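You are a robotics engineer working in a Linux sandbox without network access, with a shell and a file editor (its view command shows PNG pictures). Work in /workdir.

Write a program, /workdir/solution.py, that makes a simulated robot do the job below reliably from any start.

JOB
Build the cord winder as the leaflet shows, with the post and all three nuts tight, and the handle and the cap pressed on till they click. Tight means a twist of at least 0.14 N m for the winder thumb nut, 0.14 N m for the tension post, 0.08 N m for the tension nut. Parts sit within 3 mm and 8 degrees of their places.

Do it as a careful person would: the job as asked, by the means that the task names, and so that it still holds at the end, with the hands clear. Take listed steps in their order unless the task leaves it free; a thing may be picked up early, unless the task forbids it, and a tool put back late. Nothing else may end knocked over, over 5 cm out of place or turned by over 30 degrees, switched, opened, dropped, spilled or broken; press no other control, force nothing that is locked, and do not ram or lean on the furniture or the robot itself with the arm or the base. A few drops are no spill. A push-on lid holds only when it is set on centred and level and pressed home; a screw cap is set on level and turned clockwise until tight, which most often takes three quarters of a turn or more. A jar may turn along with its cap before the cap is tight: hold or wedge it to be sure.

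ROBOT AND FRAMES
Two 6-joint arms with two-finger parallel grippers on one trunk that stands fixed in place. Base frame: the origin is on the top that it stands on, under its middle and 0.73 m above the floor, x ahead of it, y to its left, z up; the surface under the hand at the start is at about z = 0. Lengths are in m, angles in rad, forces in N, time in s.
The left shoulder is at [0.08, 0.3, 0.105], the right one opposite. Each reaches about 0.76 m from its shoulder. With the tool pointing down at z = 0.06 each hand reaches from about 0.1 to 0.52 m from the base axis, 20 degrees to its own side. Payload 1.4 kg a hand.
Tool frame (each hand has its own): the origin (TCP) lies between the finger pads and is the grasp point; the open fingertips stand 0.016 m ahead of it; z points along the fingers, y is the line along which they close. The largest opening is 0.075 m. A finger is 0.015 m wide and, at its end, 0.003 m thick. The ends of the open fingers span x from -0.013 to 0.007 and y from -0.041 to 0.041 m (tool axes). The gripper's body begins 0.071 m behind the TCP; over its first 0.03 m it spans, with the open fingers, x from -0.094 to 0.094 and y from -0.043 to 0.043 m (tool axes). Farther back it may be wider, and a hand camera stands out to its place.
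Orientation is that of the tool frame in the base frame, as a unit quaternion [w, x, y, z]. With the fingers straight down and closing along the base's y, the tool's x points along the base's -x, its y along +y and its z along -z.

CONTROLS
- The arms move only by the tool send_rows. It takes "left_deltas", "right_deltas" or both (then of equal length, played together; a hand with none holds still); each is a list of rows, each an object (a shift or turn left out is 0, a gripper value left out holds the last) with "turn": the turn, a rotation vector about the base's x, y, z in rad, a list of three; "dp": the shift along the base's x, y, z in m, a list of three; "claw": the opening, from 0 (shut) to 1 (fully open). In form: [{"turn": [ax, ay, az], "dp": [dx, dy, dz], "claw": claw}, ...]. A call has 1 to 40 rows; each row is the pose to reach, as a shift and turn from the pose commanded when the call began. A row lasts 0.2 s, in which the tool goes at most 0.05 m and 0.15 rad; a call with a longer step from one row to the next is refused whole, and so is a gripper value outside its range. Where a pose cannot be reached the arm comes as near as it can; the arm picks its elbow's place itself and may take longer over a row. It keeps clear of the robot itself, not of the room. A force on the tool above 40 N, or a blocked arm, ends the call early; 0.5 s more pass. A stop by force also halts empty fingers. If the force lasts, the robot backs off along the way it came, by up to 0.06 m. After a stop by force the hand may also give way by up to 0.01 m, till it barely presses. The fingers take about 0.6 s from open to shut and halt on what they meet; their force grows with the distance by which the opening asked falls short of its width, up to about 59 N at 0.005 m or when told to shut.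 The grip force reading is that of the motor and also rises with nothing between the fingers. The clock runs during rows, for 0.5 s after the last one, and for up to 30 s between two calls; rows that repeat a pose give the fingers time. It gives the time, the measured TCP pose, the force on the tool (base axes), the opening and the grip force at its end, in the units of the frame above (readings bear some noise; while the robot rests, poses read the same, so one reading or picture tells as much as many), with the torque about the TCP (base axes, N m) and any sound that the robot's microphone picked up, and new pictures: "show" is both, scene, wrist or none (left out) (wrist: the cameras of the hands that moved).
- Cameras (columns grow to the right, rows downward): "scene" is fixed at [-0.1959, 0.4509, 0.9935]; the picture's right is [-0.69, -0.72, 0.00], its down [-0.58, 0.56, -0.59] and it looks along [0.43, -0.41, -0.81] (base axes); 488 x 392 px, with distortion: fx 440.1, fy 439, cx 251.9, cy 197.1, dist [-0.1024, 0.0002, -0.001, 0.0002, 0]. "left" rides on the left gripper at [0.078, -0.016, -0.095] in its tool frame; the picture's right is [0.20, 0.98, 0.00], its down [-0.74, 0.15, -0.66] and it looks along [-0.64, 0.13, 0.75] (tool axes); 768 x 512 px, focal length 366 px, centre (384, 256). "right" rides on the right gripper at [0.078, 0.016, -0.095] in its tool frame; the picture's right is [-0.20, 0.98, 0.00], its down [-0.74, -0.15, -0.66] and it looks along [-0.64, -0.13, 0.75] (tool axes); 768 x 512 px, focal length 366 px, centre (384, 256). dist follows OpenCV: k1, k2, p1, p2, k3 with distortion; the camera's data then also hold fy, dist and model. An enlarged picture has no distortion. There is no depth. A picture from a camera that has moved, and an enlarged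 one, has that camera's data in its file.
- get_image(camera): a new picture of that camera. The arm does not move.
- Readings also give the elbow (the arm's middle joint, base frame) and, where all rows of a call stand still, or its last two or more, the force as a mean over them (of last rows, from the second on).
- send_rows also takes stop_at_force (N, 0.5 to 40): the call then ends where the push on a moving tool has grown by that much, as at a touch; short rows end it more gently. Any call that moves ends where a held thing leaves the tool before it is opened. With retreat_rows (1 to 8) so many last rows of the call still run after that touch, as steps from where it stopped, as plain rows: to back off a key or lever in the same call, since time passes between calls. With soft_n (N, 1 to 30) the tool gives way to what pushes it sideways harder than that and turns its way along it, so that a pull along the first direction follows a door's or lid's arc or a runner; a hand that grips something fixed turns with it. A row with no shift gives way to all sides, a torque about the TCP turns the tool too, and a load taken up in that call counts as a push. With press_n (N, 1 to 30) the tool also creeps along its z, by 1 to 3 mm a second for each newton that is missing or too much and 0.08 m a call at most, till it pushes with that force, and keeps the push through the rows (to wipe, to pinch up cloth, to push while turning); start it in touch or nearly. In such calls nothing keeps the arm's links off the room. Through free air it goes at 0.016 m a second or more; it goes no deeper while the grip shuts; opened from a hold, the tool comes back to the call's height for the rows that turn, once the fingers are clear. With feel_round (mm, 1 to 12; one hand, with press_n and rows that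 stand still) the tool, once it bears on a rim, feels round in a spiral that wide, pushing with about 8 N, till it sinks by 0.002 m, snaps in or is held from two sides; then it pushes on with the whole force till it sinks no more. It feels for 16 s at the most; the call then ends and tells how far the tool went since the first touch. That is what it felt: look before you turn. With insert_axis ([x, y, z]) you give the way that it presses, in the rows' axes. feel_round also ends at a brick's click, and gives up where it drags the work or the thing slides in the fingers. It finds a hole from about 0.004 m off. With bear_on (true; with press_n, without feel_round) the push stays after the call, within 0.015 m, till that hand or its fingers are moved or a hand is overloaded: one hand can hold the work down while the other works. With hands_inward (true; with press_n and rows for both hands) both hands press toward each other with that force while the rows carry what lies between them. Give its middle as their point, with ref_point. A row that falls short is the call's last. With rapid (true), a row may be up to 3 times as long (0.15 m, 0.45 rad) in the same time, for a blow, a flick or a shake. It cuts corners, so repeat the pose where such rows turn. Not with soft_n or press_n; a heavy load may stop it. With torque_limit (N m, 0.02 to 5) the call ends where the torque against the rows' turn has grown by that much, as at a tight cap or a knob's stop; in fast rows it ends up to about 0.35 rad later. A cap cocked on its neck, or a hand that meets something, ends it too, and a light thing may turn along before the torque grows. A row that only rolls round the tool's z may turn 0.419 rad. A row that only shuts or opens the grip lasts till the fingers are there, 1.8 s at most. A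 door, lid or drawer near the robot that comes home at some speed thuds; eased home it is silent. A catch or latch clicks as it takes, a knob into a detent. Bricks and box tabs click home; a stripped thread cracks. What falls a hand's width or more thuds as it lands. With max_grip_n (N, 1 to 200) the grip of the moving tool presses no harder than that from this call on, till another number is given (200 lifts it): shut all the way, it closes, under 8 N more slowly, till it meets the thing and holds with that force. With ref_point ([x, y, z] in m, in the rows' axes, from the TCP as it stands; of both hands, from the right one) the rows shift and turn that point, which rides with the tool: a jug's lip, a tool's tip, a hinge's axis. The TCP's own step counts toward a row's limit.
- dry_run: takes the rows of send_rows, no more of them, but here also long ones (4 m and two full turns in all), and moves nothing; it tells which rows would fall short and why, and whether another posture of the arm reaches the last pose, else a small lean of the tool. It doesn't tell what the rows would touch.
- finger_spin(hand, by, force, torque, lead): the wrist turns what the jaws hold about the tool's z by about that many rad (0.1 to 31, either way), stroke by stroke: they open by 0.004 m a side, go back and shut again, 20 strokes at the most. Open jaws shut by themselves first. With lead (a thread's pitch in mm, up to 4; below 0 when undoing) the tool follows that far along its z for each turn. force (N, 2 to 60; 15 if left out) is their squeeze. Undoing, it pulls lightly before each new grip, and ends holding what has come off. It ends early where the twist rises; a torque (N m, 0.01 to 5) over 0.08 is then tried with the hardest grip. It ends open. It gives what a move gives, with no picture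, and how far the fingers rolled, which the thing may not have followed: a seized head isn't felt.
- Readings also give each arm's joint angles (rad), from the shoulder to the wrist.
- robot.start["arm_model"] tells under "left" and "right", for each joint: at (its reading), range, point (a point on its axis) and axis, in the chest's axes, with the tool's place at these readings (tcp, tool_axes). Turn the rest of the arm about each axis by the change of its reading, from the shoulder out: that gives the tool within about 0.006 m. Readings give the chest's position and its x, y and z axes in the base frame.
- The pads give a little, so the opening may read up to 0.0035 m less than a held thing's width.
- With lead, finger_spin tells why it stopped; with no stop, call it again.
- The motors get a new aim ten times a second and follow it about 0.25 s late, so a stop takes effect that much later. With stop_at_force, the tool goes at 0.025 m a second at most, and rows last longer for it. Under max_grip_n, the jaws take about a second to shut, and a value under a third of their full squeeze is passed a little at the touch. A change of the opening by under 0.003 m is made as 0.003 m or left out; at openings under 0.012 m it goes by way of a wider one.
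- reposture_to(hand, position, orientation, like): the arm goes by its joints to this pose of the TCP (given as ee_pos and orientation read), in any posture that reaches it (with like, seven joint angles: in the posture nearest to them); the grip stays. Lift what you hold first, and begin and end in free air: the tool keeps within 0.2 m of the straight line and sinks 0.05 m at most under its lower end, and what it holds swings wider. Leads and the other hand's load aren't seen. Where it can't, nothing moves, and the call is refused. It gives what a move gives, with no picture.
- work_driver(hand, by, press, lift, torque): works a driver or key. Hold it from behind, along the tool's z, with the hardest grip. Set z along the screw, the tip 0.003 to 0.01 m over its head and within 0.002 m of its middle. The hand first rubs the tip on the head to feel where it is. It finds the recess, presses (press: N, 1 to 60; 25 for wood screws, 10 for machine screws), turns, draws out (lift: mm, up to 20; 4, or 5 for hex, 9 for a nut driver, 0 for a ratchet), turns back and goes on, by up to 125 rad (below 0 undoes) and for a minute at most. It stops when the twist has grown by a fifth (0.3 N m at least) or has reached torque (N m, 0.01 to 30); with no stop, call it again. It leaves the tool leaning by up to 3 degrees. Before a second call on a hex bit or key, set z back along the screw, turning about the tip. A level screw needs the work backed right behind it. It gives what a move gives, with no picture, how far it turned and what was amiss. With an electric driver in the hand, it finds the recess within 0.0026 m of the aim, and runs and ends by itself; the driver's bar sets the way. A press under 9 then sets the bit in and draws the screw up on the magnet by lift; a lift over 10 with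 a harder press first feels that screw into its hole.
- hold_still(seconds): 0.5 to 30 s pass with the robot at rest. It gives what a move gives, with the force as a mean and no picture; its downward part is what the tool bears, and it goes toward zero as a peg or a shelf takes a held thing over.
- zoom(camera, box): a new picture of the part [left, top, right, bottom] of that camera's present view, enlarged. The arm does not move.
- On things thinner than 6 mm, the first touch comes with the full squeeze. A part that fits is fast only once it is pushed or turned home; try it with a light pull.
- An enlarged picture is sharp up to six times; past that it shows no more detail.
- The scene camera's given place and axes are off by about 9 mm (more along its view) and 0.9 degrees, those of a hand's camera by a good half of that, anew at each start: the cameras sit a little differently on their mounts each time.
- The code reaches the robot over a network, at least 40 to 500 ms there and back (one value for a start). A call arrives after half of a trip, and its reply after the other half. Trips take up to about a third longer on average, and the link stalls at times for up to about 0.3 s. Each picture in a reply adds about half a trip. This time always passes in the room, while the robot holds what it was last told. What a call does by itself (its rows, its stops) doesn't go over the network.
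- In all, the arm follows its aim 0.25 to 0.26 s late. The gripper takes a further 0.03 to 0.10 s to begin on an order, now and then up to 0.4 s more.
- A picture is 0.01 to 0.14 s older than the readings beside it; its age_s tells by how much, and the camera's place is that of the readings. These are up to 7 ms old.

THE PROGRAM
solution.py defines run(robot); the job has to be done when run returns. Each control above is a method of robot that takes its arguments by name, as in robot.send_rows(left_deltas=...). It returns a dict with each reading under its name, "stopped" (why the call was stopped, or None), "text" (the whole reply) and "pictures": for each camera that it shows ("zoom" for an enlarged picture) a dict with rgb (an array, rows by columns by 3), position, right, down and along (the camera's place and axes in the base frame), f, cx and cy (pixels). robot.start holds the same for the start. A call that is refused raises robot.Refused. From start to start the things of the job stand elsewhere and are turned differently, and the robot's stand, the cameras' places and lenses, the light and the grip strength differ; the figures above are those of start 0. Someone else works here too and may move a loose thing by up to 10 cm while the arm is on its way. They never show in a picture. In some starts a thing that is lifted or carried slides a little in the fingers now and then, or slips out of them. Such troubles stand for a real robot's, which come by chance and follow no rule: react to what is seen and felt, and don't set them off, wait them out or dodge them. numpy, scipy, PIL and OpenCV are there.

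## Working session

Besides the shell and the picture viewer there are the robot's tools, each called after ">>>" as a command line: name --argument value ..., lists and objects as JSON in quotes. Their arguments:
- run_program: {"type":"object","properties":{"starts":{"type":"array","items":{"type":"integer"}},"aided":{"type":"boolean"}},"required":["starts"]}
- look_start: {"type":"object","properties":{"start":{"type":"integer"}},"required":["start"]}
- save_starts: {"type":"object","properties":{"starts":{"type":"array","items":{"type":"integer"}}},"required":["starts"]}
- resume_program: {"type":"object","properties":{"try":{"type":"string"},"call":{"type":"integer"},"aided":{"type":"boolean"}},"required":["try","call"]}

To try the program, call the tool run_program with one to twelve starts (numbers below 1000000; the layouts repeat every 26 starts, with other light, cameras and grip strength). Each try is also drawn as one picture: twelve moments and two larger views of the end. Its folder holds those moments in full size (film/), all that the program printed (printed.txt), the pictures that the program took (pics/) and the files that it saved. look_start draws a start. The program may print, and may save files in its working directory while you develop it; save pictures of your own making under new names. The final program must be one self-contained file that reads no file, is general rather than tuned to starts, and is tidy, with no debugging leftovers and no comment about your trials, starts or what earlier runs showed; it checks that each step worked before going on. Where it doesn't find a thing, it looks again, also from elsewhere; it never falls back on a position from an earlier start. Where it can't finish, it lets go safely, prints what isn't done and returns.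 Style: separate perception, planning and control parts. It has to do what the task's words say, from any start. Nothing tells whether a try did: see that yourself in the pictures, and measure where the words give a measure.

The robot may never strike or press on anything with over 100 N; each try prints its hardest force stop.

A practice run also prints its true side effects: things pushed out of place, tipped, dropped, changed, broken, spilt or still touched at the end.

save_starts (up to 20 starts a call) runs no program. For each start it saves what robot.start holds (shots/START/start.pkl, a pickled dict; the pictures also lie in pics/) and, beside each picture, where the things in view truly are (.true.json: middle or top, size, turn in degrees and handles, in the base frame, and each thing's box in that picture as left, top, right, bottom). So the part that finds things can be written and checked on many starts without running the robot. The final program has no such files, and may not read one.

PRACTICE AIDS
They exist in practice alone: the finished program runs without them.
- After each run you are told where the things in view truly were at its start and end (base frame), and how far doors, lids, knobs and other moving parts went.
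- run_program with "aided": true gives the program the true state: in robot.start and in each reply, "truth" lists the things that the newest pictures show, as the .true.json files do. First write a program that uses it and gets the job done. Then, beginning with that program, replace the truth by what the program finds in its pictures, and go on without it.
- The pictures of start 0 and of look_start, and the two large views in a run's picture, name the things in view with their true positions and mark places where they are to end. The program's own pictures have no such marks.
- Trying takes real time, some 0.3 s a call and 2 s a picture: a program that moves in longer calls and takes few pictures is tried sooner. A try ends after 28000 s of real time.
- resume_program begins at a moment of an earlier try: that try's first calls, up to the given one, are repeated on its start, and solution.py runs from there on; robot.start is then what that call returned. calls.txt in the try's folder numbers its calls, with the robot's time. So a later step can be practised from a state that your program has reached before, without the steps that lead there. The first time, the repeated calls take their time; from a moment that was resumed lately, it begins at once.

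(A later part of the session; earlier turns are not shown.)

```bash
cd /workdir && sed -n 60,261p src/a_geometry.py; cat tools/t11.py
```

```text
    return np.asarray(points, float) @ T[:3, :3].T + T[:3, 3]


def apply_each(poses, points):
    """The points as placed by each of several poses."""
    return points @ poses[..., :3, :3].swapaxes(-1, -2) + poses[..., None, :3, 3]


def twist(axis, point=(0, 0, 0)):
    K = np.zeros((4, 4))
    K[:3, :3] = np.cross(np.eye(3), axis)
    K[:3, 3] = np.cross(point, axis)
    return K


def hinged(K, angles):
    """The poses that turn by the angles about the axis of a twist."""
    angles = np.asarray(angles, float)[..., None, None]
    return np.eye(4) + np.sin(angles) * K + (1 - np.cos(angles)) * (K @ K)


def shifted(T, shift):
    T = np.array(T)
    T[..., :3, 3] += shift
    return T


def turned(T, vector, about=None):
    """T turned by a rotation vector (outer axes) about a point, by default its own origin."""
    about = T[:3, 3] if about is None else np.asarray(about, float)
    R = rot(vector)
    return pose(about + R @ (T[:3, 3] - about), R @ T[:3, :3])


def nudged(T, step):
    """T after a step of six numbers: a shift and a turn about its own origin, in outer axes."""
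    return pose(T[:3, 3] + step[:3], rot(step[3:]) @ T[:3, :3])


def difference(T, reference):
    """The step of six numbers that takes reference to T."""
    return np.r_[T[:3, 3] - reference[:3, 3], rotvec(T[:3, :3] @ reference[:3, :3].T)]


def swing_between(a, b):
    """The shortest rotation vector that takes direction a to direction b."""
    axis = np.cross(a, b)
    size = np.linalg.norm(axis)
    if size < 1e-9:
        return np.zeros(3) if np.dot(a, b) > 0 else np.pi * unit(np.cross(a, [0.3, 0.5, 0.8]))
    return axis / size * np.arctan2(size, np.dot(a, b))


def angle_between(a, b):
    return np.arctan2(np.linalg.norm(np.cross(a, b)), np.dot(a, b))


def wrap(angle, period=2 * np.pi):
    return (angle + period / 2) % period - period / 2


def heading(angle):
    return np.array([np.cos(angle), np.sin(angle), 0.0])


def azimuth(v):
    return np.arctan2(v[..., 1], v[..., 0])


def lattice(*axes):
    return np.stack(np.meshgrid(*axes, indexing="ij"), -1).reshape(-1, len(axes))


def tilt_of(T):
    """The angle between a frame's z and the vertical."""
    return np.arccos(np.clip(T[..., 2, 2], -1, 1))


def spun(T, angles):
    """The poses of T turned about the vertical through its origin."""
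    return hinged(twist(EZ, T[:3, 3]), angles) @ T


def full_circle(count):
    return np.arange(count) * 2 * np.pi / count


def upright(x, y, z=0.0, yaw=0.0):
    return pose([x, y, z], rot(yaw * EZ))


def spread_of(shift, turn):
    """The covariance of a step of six numbers, from the standard deviations of its shift and turn."""
    return np.diag(np.r_[np.broadcast_to(shift, 3), np.broadcast_to(turn, 3)] ** 2.0)


def in_axes(R, spread):
    """A covariance of steps, given in a frame with rotation R, in the outer axes."""
    both = np.kron(np.eye(2), R)
    return both @ spread @ both.T


def carry(offset):
    """The matrix that gives the step of a point at an offset from the step of the origin."""
    matrix = np.eye(6)
    matrix[:3, 3:] = np.cross(offset, np.eye(3))
    return matrix


class Grid:
    """Square cells over the robot's surroundings; rows run along x and columns along y."""

    def __init__(self, pitch):
        self.pitch, self.corner = pitch, np.array([-0.4, -1.05])
        self.shape = (round(1.35 / pitch), round(2.1 / pitch))
        self.x, self.y = (self.corner[:, None, None] + np.indices(self.shape) * pitch).astype(np.float32)

    def index(self, points):
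        cells = np.round((np.asarray(points)[..., :2] - self.corner) / self.pitch).astype(int)
        return np.clip(cells[..., 0], 0, self.shape[0] - 1), np.clip(cells[..., 1], 0, self.shape[1] - 1)

    def distance_to(self, point):
        return np.hypot(self.x - point[0], self.y - point[1])


class Kinematics:
    """One arm as the robot reads it. Joints: yaw, shoulder, elbow, pitch, swing, roll; all zero with the tool down."""

    AXES = np.array([EZ, EY, EY, EY, EX, EZ])
    POINTS = np.array([[0, 0, 0], [0.02, 0, 0], [0.02, 0, 0.264], [0.265, 0, 0.324],
                       [0.265, 0, 0.25], [0.265, 0, 0.25]])
    TWISTS = np.array([twist(axis, point) for axis, point in zip(AXES, POINTS)])
    TOOL = pose([0.221, 0, 0.0837], np.diag([-1.0, 1.0, -1.0]))
    ZERO = np.array([0, 0, 1, 1, 1, 0]) * np.pi / 2
    REAL_JOINTS, STRETCHED = [0, 1, 3, 4, 5, 6], -1.19
    # The robot keeps these spheres of the tool's frame (x, y, z, radius) off the axis under the shoulder and off its back.
    GUARD = np.array([(-27, 0, -40, 128), (76, 15, -94, 90), (76, -15, -94, 90), (-38, 0, -66, 136)]) * MM

    def __init__(self, side, start):
        model = start["arm_model"][side]
        self.side, self.mirror = side, 1 if side == "left" else -1
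        self.signs = np.array([-self.mirror, 1, 1, 1, self.mirror, self.mirror])
        self.origin = np.array([*model["point"][0][:2], start["chest position"][2]])
        limits = (np.array(model["range"])[self.REAL_JOINTS].T - self.ZERO) * self.signs
        self.lower, self.upper, self.barred = limits.min(0), limits.max(0), np.zeros((0, 6))

    def from_reply(self, reply):
        """The joint angles that agree best with the rounded angles and tool pose in a reply."""
        q = (np.array(reply[self.side + "_joint angles"])[self.REAL_JOINTS] - self.ZERO) * self.signs
        w, x, y, z = reply[self.side + "_orientation"]
        read = pose(reply[self.side + "_ee_pos"], Rotation.from_quat([x, y, z, w]).as_matrix())
        weights = np.repeat([6.0, 0.7], 3)
        J = self.jacobian(q) * weights[:, None]
        return q + np.linalg.solve(J.T @ J + np.eye(6), J.T @ (difference(read, self.forward(q)) * weights))

    def links(self, q):
        """How each link has moved from where it is at zero angles."""
        moves = hinged(self.TWISTS, q)
        moves[..., 0, :3, 3] += self.origin
        for i in range(1, 6):
            moves[..., i, :, :] = moves[..., i - 1, :, :] @ moves[..., i, :, :]
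        return moves

    def forward(self, q):
        return self.links(q)[..., 5, :, :] @ self.TOOL

    def jacobian(self, q, point=None):
        """The step of a point that rides with the tool, by default the TCP, for a step of each joint."""
        links = self.links(q)
        point = (links[5] @ self.TOOL)[:3, 3] if point is None else point
        axes = np.einsum("nij,nj->ni", links[:, :3, :3], self.AXES)
        pivots = np.einsum("nij,nj->ni", links[:, :3, :3], self.POINTS) + links[:, :3, 3]
        return np.vstack([np.cross(axes, point - pivots).T, axes.T])

    def inverse(self, T):
        """The elbow-up joint angles for tool poses, not a number where too far; limits are not checked."""
        moved = T @ inv(self.TOOL)
        wrist = moved[..., :3, :3] @ self.POINTS[4] + moved[..., :3, 3] - self.origin
        yaw = azimuth(wrist)
        R = hinged(self.TWISTS[0], -yaw) @ moved
        lean = np.arctan2(R[..., 0, 2], R[..., 2, 2])
        swing = -np.arcsin(np.clip(R[..., 1, 2], -1, 1))
        roll = np.arctan2(R[..., 1, 0], R[..., 1, 1])
        upper, fore, hand = np.diff(self.POINTS[1:5], axis=0)
        x = np.hypot(wrist[..., 0], wrist[..., 1]) - self.POINTS[1, 0] - hand[2] * np.sin(lean)
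        z = wrist[..., 2] - hand[2] * np.cos(lean)
        a, b = np.linalg.norm(upper), np.linalg.norm(fore)
        cosine = (x * x + z * z - a * a - b * b) / (2 * a * b)
        bend = np.arccos(np.where(np.abs(cosine) < 0.99, cosine, np.nan))
        shoulder = np.arctan2(x, z) - np.arctan2(b * np.sin(bend), a + b * cosine)
        elbow = bend - np.arctan2(fore[0], fore[2])
        return np.stack([yaw, shoulder, elbow, lean - shoulder - elbow, swing, roll], -1)

    def margin(self, q):
        """About how far the joints may turn before one is at its end, or the robot bars the way."""
        guards = apply_each(self.forward(q), self.GUARD[:, :3])
        shoulder = np.linalg.norm(np.maximum(guards - self.origin, [-np.inf, -np.inf, 0]), axis=-1)
        back = np.hypot(np.maximum(guards[..., 0] + 20 * MM, 0), guards[..., 1]) + 30 * MM
        gaps = np.minimum(shoulder, back) - self.GUARD[:, 3]
        barred = np.linalg.norm((q[..., None, :] - self.barred) * [1, 1, 1, 0.6, 0.5, 0.3], axis=-1) - 0.08
        stretch = (q[..., 2:3] - self.STRETCHED) / 4
        return np.nan_to_num(np.concatenate([q - self.lower, self.upper - q, 4 * gaps, barred, stretch], -1).min(-1), nan=-1.0)
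# offline planner test from true poses
exec(open('/workdir/tools/rp.py').read()); exec(open('exp/full.py').read().split('def print')[0])
dev.one_thread(); import builtins
OUT=[]; DEV.say=lambda *a:OUT.append(' '.join(str(np.round(x)) if isinstance(x,(float,np.ndarray)) else str(x) for x in a).strip())
class FS(Survey):
    def __init__(s,rig): s.rig,s.room=rig,rig.room; s.mounted=set(); s.last_known={}; s.doubted=None; s.just_gone=set(); s.tabletop=(SEARCH_GRID.x>-0.1)&(SEARCH_GRID.x<0.8)&(np.abs(SEARCH_GRID.y)<0.75)
    def inspect(s,p): return True
    def search(s,*a): pass
def take(cls,rig,part,t):
    h=cls(rig,rig.arms[t.arm.side],part,t.grasp.closed()); return h
def set_down(s,goal):
    c,T=goal.best(s.arm.model,s.rig.room_of(s.arm),s.grasp); assert c<np.inf
    T=at_rest_(s.kind,T); s.part.pose=T; s.rig.hold=None; s.rig.room.things.append(s.part)
def at_rest_(kind,T):
    down=-T[2,:3]; rest=min(kind.rests,key=lambda r:kind.apart(down,-r[2,:3])); face=-rest[2,:3]
    if not kind.sides: face=np.r_[unit(down[:2])*np.linalg.norm(face[:2]),abs(face[2])*np.sign(down[2]) if kind.reversible else face[2]]
    T=kind.grounded(turned(T,swing_between(T[:3,:3]@face,-EZ),apply(T,kind.mesh.centre)),0.); return T@kind.flip if kind.reversible and T[2,2]<0 else T
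def shove(cls,rig,part,t,way): part.pose=shifted(part.pose,way)
Hold.take=classmethod(take); Hold.set_down=set_down; Hold.shove=classmethod(shove)
def world(run):
    R=Replay(run); n=int(next(l for l in open(R.run+'/log.txt') if 'STEP' in l).split()[0]); n=min(m for m in R.views if m>n)
    job=Job(R); rig=job.rig; cal=rig.calibration
    for sd,a in cal.arms.items(): v=R.views[R.last_view(n,sd)]; a.set_errors(v['errors']); a.mount=v['mount']
    cal.guess(PLATE,R.views[n]['plate']); rig.room.things=R.things(n)
    job.survey=FS(rig); job.handling=Handling(rig,job.survey)
    return rig,job
if __name__=='__main__':
  rng=np.random.default_rng(int(sys.argv[1]))
  for s in sys.argv[2:]:
    rig,job=world(s); res=[]
    for p in job.survey.loose(): p.pose=turned(p.pose,EZ*rng.uniform(0,6.3)*(abs(p.pose[2,2])<.9),p.middle)
    for st in STEPS:
        if not job.survey.loose(st.kind): continue
        OUT.clear(); t0=time.time(); ok=True
        for _ in range(8):
            if job.clear_plate(): break
        try: h=job.handling.fetch(st,functools.partial(job.goal_of,st)); part=h.part; rig.room.things.append(part)
        except Trouble as e: OUT.append('FAIL '+str(e)); part=job.survey.loose(st.kind)[0]
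        if len(OUT)>1 or time.time()-t0>5 or float(OUT[0].split()[1])>10: res.append('  %s (%.0fs): %s'%(st.name,time.time()-t0,' | '.join(OUT).replace('plan ','').replace("'",'').replace('right','R').replace('left','L').replace('layover','lay')))
        part.pose=job.seat_of(st)@upright(0,0,0,np.pi*(st.kind is CRANK)); job.placed[st]=part; job.survey.mounted.add(part)
    builtins.print(s,'\n'.join(res),flush=True)
```

```bash
cd /workdir && cat src/j_skills.py; sed -n 95,205p src/c_models.py
```

```text
# ======================================================================================
# Control: taking, leaving and fitting parts
# ======================================================================================

class Hold:
    """A part in a hand."""

    def __init__(self, rig, arm, part, grasp):
        self.rig, self.arm, self.part, self.kind, self.grasp = rig, arm, part, part.kind, grasp
        self.origin, rig.hold = part.pose, self
        rig.room.things.remove(part)

    @classmethod
    def take(cls, rig, part, taking):
        """Grip a loose part and lift it."""
        arm = cls.reach_for(rig, part, taking)
        hold = cls.close(rig, arm, part, taking.grasp)
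        arm.withdraw(Taking.LIFT, Taking.DRAW)
        return hold

    @classmethod
    def shove(cls, rig, part, taking, way):
        """Slide a loose part along a way with the shut fingers."""
        arm = cls.reach_for(rig, part, taking)
        arm.glide(shifted(part.pose @ taking.grasp.hand, 1.1 * way), 4 * MM)
        part.pose = shifted(part.pose, way)
        arm.glide(shifted(arm.hand, 4 * MM * (EZ - unit(way))))
        arm.withdraw(Taking.LIFT, Taking.DRAW)

    @classmethod
    def reach_for(cls, rig, part, taking):
        """Go over a loose part, look at it once more and come down, feeling for the ground if it is near. Gives the arm."""
        arm, grasp, others = rig.arms[taking.arm.side], taking.grasp, rig.room.without(part).things
        below = room_below(part, grasp, taking.gap, ground_of(part, others))
        view = cls.hover(rig, arm, part, taking)
        rig.sight_marks(view)
        picture = arm.enlarged(view, part.middle, part.mesh.size + 14 * MM)
        fit = refit_part(view, picture, part, 13 * MM, others, rig.height_doubt(view, part.middle))
        DEV.note('refit', view, part=part, fit=fit)  #DEV
        if fit.support < 0.3:
            raise Trouble(f"the {part.kind.name} is not where it was")
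        before, part.pose = part.pose, view.camera @ fit.pose
        if not part.kind.sides:
            grasp.hand = upright(0, 0, 0, azimuth((inv(part.pose) @ before)[:3, 0])) @ grasp.hand
        cls.come_down(arm, part, grasp)
        sunk = arm.touch_down(part.pose @ grasp.hand, Grasp.PAD, below, 9 * MM) if below < 4.5 * MM else None
        DEV.say('  touch below %.1f' % (below * 1e3), sunk and sunk * 1e3, arm.force)  #DEV
        if sunk is not None:
            if sunk < below - 7 * MM:
                raise Trouble(f"the fingers met something over the {part.kind.name}")
            aside = (with_depth_mended(view, part, below - sunk, MM) - part.pose)[:2, 3]
            part.pose = shifted(part.pose, [*aside, below - sunk])
            arm.glide(shifted(part.pose @ grasp.hand, -min(below, 0.7 * MM) * EZ))
        return arm

    @staticmethod
    def hover(rig, arm, part, taking):
        rig.use(arm)
        rig.travel(arm, arm.model.solve(backed_off(part.pose @ taking.grasp.hand, Taking.LIFT, Taking.DRAW)), taking.gap)
        return rig.look(arm)

    @staticmethod
    def come_down(arm, part, grasp):
        goal = part.pose @ grasp.hand
        arm.glide(backed_off(goal, Taking.LIFT + 2 * MM), 10 * MM)
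        arm.trim(Grasp.PAD, apply(goal, Grasp.PAD), 1.5 * MM, 2)
        arm.glide(goal, 7 * MM)
        if (apply(arm.hand, Grasp.PAD) - apply(goal, Grasp.PAD))[2] > 7 * MM:
            raise Trouble(f"the fingers met something over the {part.kind.name}")

    @classmethod
    def close(cls, rig, arm, part, grasp):
        arm.settle(part.pose @ grasp.hand, Grasp.PAD)
        miss = apply(part.pose @ grasp.hand, Grasp.PAD) - apply(arm.hand, Grasp.PAD)  #DEV
        arm.grip(part.kind.squeeze)
        DEV.say('  closed gap %.1f of %.1f' % (arm.gap * 1e3, grasp.width * 1e3), miss * 1e3, arm.force)  #DEV
        if not -4.5 * MM < arm.gap - grasp.width < 2.5 * MM:
            raise Trouble(f"the fingers did not close on the {part.kind.name}")
        return cls(rig, arm, part, grasp.closed(inv(part.pose) @ arm.hand))

    @property
    def pose(self):
        return self.arm.hand @ inv(self.grasp.hand)

    @property
    def foot(self):
        """The middle of the part's lower end, in the hand's frame."""
        return apply(inv(self.grasp.hand), self.kind.height * EZ * (self.pose[2, 2] < 0))

    def is_held(self):
        return self.arm.gap > max(self.grasp.width - 9 * MM, 0.25 * self.grasp.width)

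    def look(self):
        """Find how the part sits between the fingers. Gives the view."""
        if not self.is_held():
            raise Trouble(f"the {self.kind.name} has slipped out")
        view = self.rig.look(self.arm)
        picture = self.arm.enlarged(view, apply(self.pose, self.part.mesh.centre), self.part.mesh.size + 6 * MM)
        fit = fit_load(view, picture, self.kind, self.grasp.hand)
        DEV.say('  load sup %.2f' % fit.support, difference(self.arm.model.mount @ fit.pose, inv(self.grasp.hand)) * DEV.U6)  #DEV
        DEV.note('load', view, part=self.part, fit=fit, hand=self.grasp.hand)  #DEV
        if fit.support > 0.25:
            self.grasp = Grasp(self.kind, inv(self.arm.model.mount @ fit.pose), self.grasp.width)
        return view

    def carry_over(self, goal):
        """Carry the part to the lift above the best pose of a goal. Gives that pose."""
        cost, T = goal.best(self.arm.model, self.rig.room_of(self.arm), self.grasp)
        if cost == np.inf:
            cost, T = goal.best(self.arm.model, self.rig.room_of(self.arm), self.grasp, -3 * MM)
        if cost == np.inf:
            raise Trouble(f"the {self.kind.name} cannot be left as it is held")
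        self.rig.travel(self.arm, self.arm.model.solve(shifted(T, goal.lift * EZ) @ self.grasp.hand), load=self.grasp.load)
        return T

    def glide(self, T, pace=15 * MM):
        self.arm.glide(T @ self.grasp.hand, pace)

    def release(self):
        self.arm.relax()
        self.arm.set_gap(min(self.grasp.width + Grasp.ROOM_TO_LEAVE + MM, FULL_OPENING))

    def let_go(self, lift, T=None):
        """Leave the part, which then is at the pose T if that is known better than the hand tells."""
        self.part.pose = self.pose if T is None else T
        self.release()
        self.rig.hold = None
        self.rig.room.things.append(self.part)
        self.arm.withdraw(lift)

    def set_down(self, goal):
        T = self.carry_over(goal)
        self.look()
        self.glide(shifted(T, 6 * MM * EZ))
        self.arm.touch_down(T @ self.grasp.hand, self.foot, -MM, 7 * MM)
        self.let_go(goal.lift, self.kind.grounded(self.pose, self.kind.bottom(T)))

    def lower(self):
        """Leave the part on whatever is straight under it."""
        with contextlib.suppress(Trouble):
            self.arm.touch_down(self.arm.hand, self.foot, 0.0, self.kind.bottom(self.pose))
        self.let_go(30 * MM)

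    def gauge(self, view, T):
        """Correct how deep the part is thought to sit in the hand, by standing it where its pose is known to be T."""
        self.glide(shifted(T, 7 * MM * EZ), 8 * MM)
        sunk = self.arm.touch_down(T @ self.grasp.hand, self.foot, 0.0, 6 * MM)
        DEV.say('  gauge', sunk and sunk * 1e3)  #DEV
        if sunk is not None and abs(sunk) < 6 * MM:
            sight = apply(self.pose, self.part.mesh.centre) - apply(self.arm.hand, view.arm.mount[:3, 3])
            self.grasp.hand = inv(shifted(self.pose, sight * sunk / min(sight[2], -0.05))) @ self.arm.hand
        self.glide(shifted(T, 4 * MM * EZ))

    def has_tipped(self):
        """Whether a new look shows that the part has turned between the fingers."""
        before = self.grasp.hand[2, :3]
        self.look()
        return angle_between(before, self.grasp.hand[2, :3]) > 9 * DEG

    def height_over(self, T):
        """How high the part's foot is over where it would be in the pose T."""
        return (apply(self.arm.hand, self.foot) - apply(T @ self.grasp.hand, self.foot))[2]

    def poise(self, T):
        """Bring the part down to a pose in free air, its foot truly over its place. Gives how far the arm droops."""
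        droop = 0.0
        if not -1.2 * MM < self.height_over(T) < 3 * MM:
            self.glide(shifted(T, 3 * MM * EZ), 8 * MM)
            droop = np.clip(3 * MM - self.height_over(T), -MM, 6 * MM)
            self.glide(shifted(T, droop * EZ), 3 * MM)
        self.arm.trim(self.foot, apply(T @ self.grasp.hand, self.foot), 0.5 * MM, 4)
        return droop

    def can_be_at(self, T):
        """Whether the hand can hold the part in a pose, with room to spare for the joints."""
        body = self.rig.body(self.arm)
        q = self.arm.model.solve(np.array([shifted(T, rise * EZ) for rise in (0, 6 * MM)]) @ self.grasp.hand)
        return body.reaches(q).all() and body.clearance(q).min() > -MM

    def line_up(self, T, wanted, period):
        """Turn the part at the pose T till it points in a wanted direction, give or take whole periods."""
        least = wrap((wanted - azimuth(T[:3, 0])) * 2 * np.pi / period) * period / (2 * np.pi)
        goal = next((each for each in spun(T, np.array([least, least - np.sign(least) * period])) if self.can_be_at(each)), T)
        for each in (T, goal):
            self.glide(shifted(each, 4 * MM * EZ), 8 * MM)
        self.poise(goal)

    def lead_through(self, seat, gate, tooth=0.0):
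        """Lower the part past a height over its seat at which it may catch. Gives the seat as turned or shifted, or None.

        It feels for teeth by turning, and else ever further to the sides, mostly along the pads, where it is least sure."""
        random, across = np.random.default_rng(round(self.arm.reply["clock"])), unit(self.arm.hand[:3, 1] * [1, 1, 0])
        for attempt in range(10 if tooth else 8):
            aim = turned(seat, tooth * ((attempt + 1) // 2) * (-1) ** attempt * EZ)
            if not tooth:
                aside = random.uniform(0.3, 0.5) * (-1) ** attempt * np.cross(across, EZ) + random.uniform(-0.25, 0.25) * across
                aim = shifted(aim, attempt * MM * aside)
            if attempt and tooth and not self.can_be_at(shifted(aim, gate * EZ)):
                continue
            droop = self.poise(shifted(aim, (gate + 2.5 * MM) * EZ))
            e0 = apply(self.arm.hand, self.foot) - apply(aim @ self.grasp.hand, self.foot)  #DEV
            self.glide(shifted(aim, (gate + min(droop, 2 * MM) - 7 * MM) * EZ), 2.5 * MM)
            DEV.gate(self, gate, attempt, e0, apply(self.arm.hand, self.foot) - apply(aim @ self.grasp.hand, self.foot), droop)  #DEV
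            if self.height_over(aim) < gate - 2.8 * MM:
                return aim
            if self.kind.tips and self.has_tipped():
                break
        return None

    def press_home(self):
        """Press down ever harder till the part clicks. Tells whether it did."""
        arm = self.arm
        arm.grip(200)
        for force in (8, 15, 22, 28, 34, 40, 45):
            if self.rig.clicked() or arm.force[2] > 32:
                break
            arm.exert(self.pose[:3, 3], -force * EZ)
            DEV.say('  press', force, arm.force, self.pose[2, 3] * 1e3, arm.heard)  #DEV
        return self.rig.clicked()


class Screwing:
    """Turns a part that sits on its thread home, stroke by stroke, and tightens it."""

    def __init__(self, hold, seat, twist):
        self.hold, self.arm, self.axis, self.twist = hold, hold.arm, seat[:3, 3], twist
        self.body = hold.rig.body(hold.arm, hold.grasp.width + Grasp.ROOM_TO_LEAVE + MM)
        self.squeeze = 80 * twist + 4

    def arc_of(self, hand):
        return arc_nearest(screwing_arcs(self.body, hand, self.axis, MM))

    def run(self):
        """Tells whether the part has become tight."""
        arm, kind = self.arm, self.hold.kind
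        self.start_thread()
        hand = turned(arm.hand, swing_between(arm.hand[:3, 2], -EZ))
        hand[:3, 3] = self.axis + (kind.waists[0, 1] + 2 * MM + FINGER_TIP[0, 2]) * EZ
        arc = self.arc_of(hand)
        if arc is None:
            raise Trouble(f"there is no room to turn the {kind.name}")
        self.hold.release()
        at, turned_by = np.clip(0, *arc), 0.0
        arm.glide(turned(hand, at * EZ))
        DEV.say('  arc', np.array(arc) / DEG)  #DEV
        while turned_by < 16 * 2 * np.pi:
            arm.circle(hand, self.axis, at, arc[1])
            arm.grip(self.squeeze)
            if not self.hold.is_held():
                raise Trouble(f"the {kind.name} is not on its thread")
            stiff = self.stroke(hand, arc[1], arc[0])
            turned_by += arc[1] - arc[0]
            self.hold.release()
            at = self.angle_of(hand, arc[0])
            if stiff or turned_by > 7 * 2 * np.pi:
                start = min(arc[0] + 100 * DEG, arc[1])
                arm.circle(hand, self.axis, at, start)
                if self.tighten(hand, start, arc[0]):
                    return True
                self.hold.release()
                at = self.angle_of(hand, start)
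        return False

    def angle_of(self, hand, near):
        """By how much the hand is turned from a pose."""
        return near + wrap(azimuth(self.arm.hand[:3, 0]) - azimuth(hand[:3, 0]) - near)

    def start_thread(self):
        """Press lightly while turning the part back and then forward, without letting go of it."""
        hand = shifted(self.arm.hand, (self.axis - self.hold.pose[:3, 3]) * [1, 1, 0])
        arc = self.arc_of(hand)
        if arc and arc[0] <= 0 <= arc[1]:
            self.arm.grip(self.squeeze)
            self.stroke(hand, 0, arc[1], 2.5)
            self.stroke(hand, arc[1], arc[0], 2.5)

    def stroke(self, hand, start, end, force=1.5):
        """Turn with a light grip, in which a seated part slips. Tells whether the part resisted."""
        try:
            self.arm.circle(hand, self.axis, start, end, force)
        except Trouble:
            DEV.say('  stroke stopped', self.arm.reply['stopped'])  #DEV
            if np.linalg.norm(self.arm.force) > 20:
                raise
            return True
        DEV.stroke(self, hand, end)  #DEV
        return self.arm.twist > 0.07 + 0.35 * self.twist

    def tighten(self, hand, start, end):
        """Turn by small steps with the hardest grip. Tells whether the twist rose well over what makes the part tight."""
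        arm, enough, twists = self.arm, 0.11 + 1.8 * self.twist, [0.0]
        arm.grip(200)
        for angle in np.arange(start - 4 * DEG, end, -4 * DEG):
            arm.follow(arm.model.solve(turned(hand, angle * EZ)[None]))
            twists.append(arm.twist)
            DEV.twisted(self, hand, angle)  #DEV
            if twists[-1] > enough or len(twists) > 8 and max(twists) < 0.14:
                break
        return max(twists) > 0.85 * enough
LEAFLET = Mesh(box(-211, 211, 0, 301, -3, 0))
BEHIND_LEAFLET = Mesh(box(-215, 215, -90, 100, 0, 12), box(-215, 215, 30, 100, 0, 230), box(-2000, 2000, 150, 500, 0, 1500))
# What the hands keep clear of till the table has been searched: parts anywhere, and cones beside the leaflet.
LOW_THINGS, TALL_THINGS = Mesh(box(-400, 900, -900, 900, 0, 70)), Mesh(box(215, 700, -45, 150, 0, 170))
CONE = Mesh(lathe([(0, 0), (47, 0), (44, 70), (37, 145), (17, 145), (15, 165), (0, 165)], 24))


class Kind:
    """A kind of part. Its frame stands on its underside, as it is built in.

    tone: its lightness, redness and warmth against those of the table.
    waists: where the fingers may take it, each a radius and the lowest and highest z in mm, the best first.
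    sides: for a part that is not round, the azimuths along which the fingers may close, one list for each waist.
    period: the turn after which it looks the same; zero for a round part.
    reversible: it fits either way up. blind: its ends differ mainly by the bore in the lower one.
    stands: it stands firmly on the table. tips: a light push turns it between the fingers.
    clarity: the least support that its edges have in a picture."""

    def __init__(self, name, tone, mesh, waists, squeeze=30, sides=None, period=0.0, reversible=False, blind=False, stands=True,
                 tips=False, clarity=0.4):
        self.name, self.mesh, self.squeeze, self.period, self.reversible = name, mesh, squeeze, period, reversible
        self.waists, self.sides, self.blind, self.stands, self.tips = np.array(waists) * MM, sides, blind, stands, tips
        self.tone, self.clarity, self.height = np.float32(tone), clarity, mesh.vertices[:, 2].max()
        self.flip = turned(np.eye(4), np.pi * EX, [0, 0, self.height / 2])
        self.skin = np.c_[self.spread_points(60), np.zeros(60)]
        self.rests = []
        for normal in [-EZ, *mesh.resting_normals()]:
            if all(self.apart(normal, -rest[2, :3]) > 12 * DEG for rest in self.rests):
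                self.rests.append(self.grounded(pose(rotation=rot(swing_between(normal, -EZ))), 0.0))

    def apart(self, a, b):
        """How much two directions in the part's frame differ, given its symmetry."""
        if self.sides:
            return angle_between(a, b)
        a, b = (abs(v[2]) if self.reversible else v[2] for v in (a, b))
        return abs(np.arcsin(np.clip(a, -1, 1)) - np.arcsin(np.clip(b, -1, 1)))

    def spread_points(self, count):
        points = np.vstack([self.mesh.vertices, self.mesh.middles])
        distances, chosen = np.linalg.norm(points - self.mesh.centre, axis=1), []
        for _ in range(count):
            chosen.append(points[distances.argmax()])
            distances = np.minimum(distances, np.linalg.norm(points - chosen[-1], axis=1))
        return np.array(chosen)

    def bottom(self, T):
        return (self.mesh.vertices @ T[2, :3]).min() + T[2, 3]

    def grounded(self, T, level):
        return shifted(T, (level - self.bottom(T)) * EZ)


def gear(teeth):
    return prism(gear_outline(teeth, 1.25 * teeth - 0.18), 0, 9.4)


def knurled_nut(radius, hub, height):
    return Mesh(lathe([(3.9, 0), (hub, 0), (hub, 4.1), (radius, 4.1), (radius, height), (3.4, height)]))


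YELLOW, BLUE, WHITE, WOOD = (-0.35, 0.09, 1.03), (-0.7, -0.5, -1.0), (0.12, -0.06, -0.13), (-0.3, 0.15, 0.2)
ORANGE, BLACK, RED, STEEL = (-0.3, 0.51, 0.75), (-1.03, -0.12, -0.29), (-0.58, 1.02, 0.35), (0.05, -0.08, -0.22)
BRASS, GREEN = (-0.45, 0.17, 0.85), (-0.54, -0.53, 0.03)
PIN_X, ARM_TOP, CRANK_TEETH = 50, 37.5, 28
PINION = Kind("reel pinion", YELLOW,
              Mesh(gear(12), cylinder(11.15, 9, 13), lathe([(0, 10), (8.8, 10), (8.8, 18.8), (0, 18.8)], 6),
                   tube(5.3, 7.55, 10, 69.4, 24)),
              [(7.55, 50, 70), (7.55, 24, 50)], period=60 * DEG)
IDLER = Kind("idler gear", BLUE, Mesh(gear(20), tube(5.3, 10.03, 9, 19.4)),
             [(10, 11, 20), (27.2, 1.5, 9.4)], period=18 * DEG)
CRANK_ARM = Mesh(prism(stadium(7, PIN_X, 9), 29.4, ARM_TOP - 0.01),
                 lathe([(0, 37), (3.95, 37), (3.95, 59.5), (3, 61.8), (0, 61.8)], 16, (PIN_X, 0)))
CRANK = Kind("crank wheel", WHITE, Mesh(gear(CRANK_TEETH), tube(5.3, 12.9, 9, ARM_TOP), *CRANK_ARM.solids),
             [(12.9, 20, 38)], squeeze=45, sides=[[90, 270]], period=360 * DEG)
HANDLE = Kind("crank handle", WOOD,
              Mesh(lathe([(5, 0), (7.9, 0), (9.4, 3), (9.4, 33.3), (7.3, 35.7), (0, 35.7), (0, 25), (4.2, 25)])),
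              [(9.4, 16, 33)], squeeze=45, blind=True)
CAP = Kind("idler cap", ORANGE,
           Mesh(lathe([(3.6, 0), (8.95, 0), (8.95, 9.9), (7.55, 11.1), (0, 11.1), (0, 8), (3.2, 8)])),
           [(9, 2, 10)], squeeze=45, blind=True)
THUMB_NUT = Kind("thumb nut", BLACK, knurled_nut(11.6, 7.45, 14), [(11.8, 3, 14)])
DRIVE_FLANGE = Kind("drive flange", BLACK,
                    Mesh(np.array([ring(r, z, 36) for r, z in [(hexagon(17.6), 0), (28.05, 0), (28.05, 5.1),
                                                               (14.15, 5.1), (14.15, 11.4), (hexagon(17.2), 11.4)]])),
                    [(14.1, 6, 11.5), (28, 1.2, 5)], period=60 * DEG)
CORE = Kind("reel core", WOOD, Mesh(tube(14.5, 17, 0, 43.4)), [(17, 26, 44)], squeeze=8, reversible=True, clarity=0.58)
TOP_FLANGE = Kind("top flange", RED,
                  Mesh(lathe([(7.95, 0), (14, 0), (14, 6.8), (28.2, 6.8), (28.2, 11.7), (7.95, 11.7)], 40)),
                  [(28, 3, 12)])
POST = Kind("tension post", STEEL,
            Mesh(lathe([(0, 0), (2.75, 0), (2.75, 8.1), (8.95, 8.1), (8.95, 36.7), (7.6, 36.7), (7.6, 43.8),
                        (2.55, 43.8), (2.55, 70), (0, 70)], 24)),
            [(9, 22, 37), (9, 8, 22), (2.55, 46, 68)], squeeze=45, stands=False, clarity=0.36)
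DISC = Kind("tension disc", STEEL,
            Mesh(lathe([(3.35, 3.7), (8.9, 3.7), (13.95, 0), (14, 0), (14, 0.9), (9, 4.7), (3.35, 4.7)]),
                 crease=25 * DEG),
            [(14, -4, 4.5)], squeeze=22, tips=True, clarity=0.45)
SPRING = Kind("tension spring", STEEL, Coil(4.32, [0.45, *np.linspace(1.35, 12.65, 6), 13.55]),
              [(4.7, 4, 14)], squeeze=8, reversible=True, tips=True, clarity=0.34)
TENSION_NUT = Kind("tension nut", BRASS, knurled_nut(9.65, 6, 13), [(9.8, 3, 13)])
GUIDE_BLADE = lofted([(stadium(12 + inset, 48.2, 9 - inset), z) for inset, z in [
    (0.8, -4), (0.4, -3.89), (0.11, -3.6), (0, -3.2), (0, 3.2), (0.11, 3.6), (0.4, 3.89), (0.8, 4)]])
GUIDE_TENON = lofted([(rounded_box(-x, x, -y, y), z) for x, y, z in [(1.6, 5, 0), (2.6, 6, 1.2), (2.6, 6, 12.5)]])
GUIDE = Kind("cord guide", GREEN, Mesh(on_end(GUIDE_BLADE), on_end(cylinder(4.95, -4.15, 4.15, 16, (48.9, 0))), GUIDE_TENON),
             [(4, 26, 42), (9.05, 30, 48)], sides=[[0, 180], [90, 270]], period=180 * DEG, stands=False, clarity=0.44)
KIT = [PINION, IDLER, CRANK, HANDLE, CAP, THUMB_NUT, THUMB_NUT, DRIVE_FLANGE, CORE, TOP_FLANGE, POST, DISC, DISC, SPRING,
       TENSION_NUT, GUIDE]

# Where the board's holders keep parts, in the board's frame.
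HOLDERS = [(DISC, pose(np.array([-53, -41, 17.2]) * MM)), (DISC, pose(np.array([12, -41, 21]) * MM) @ DISC.flip),
           (GUIDE, pose(np.array([74, 75, 12.5]) * MM)), (POST, pose(np.array([*BOARD_HOLE[:2], BOARD_HOLE[2] - 8.1]) * MM))]
```

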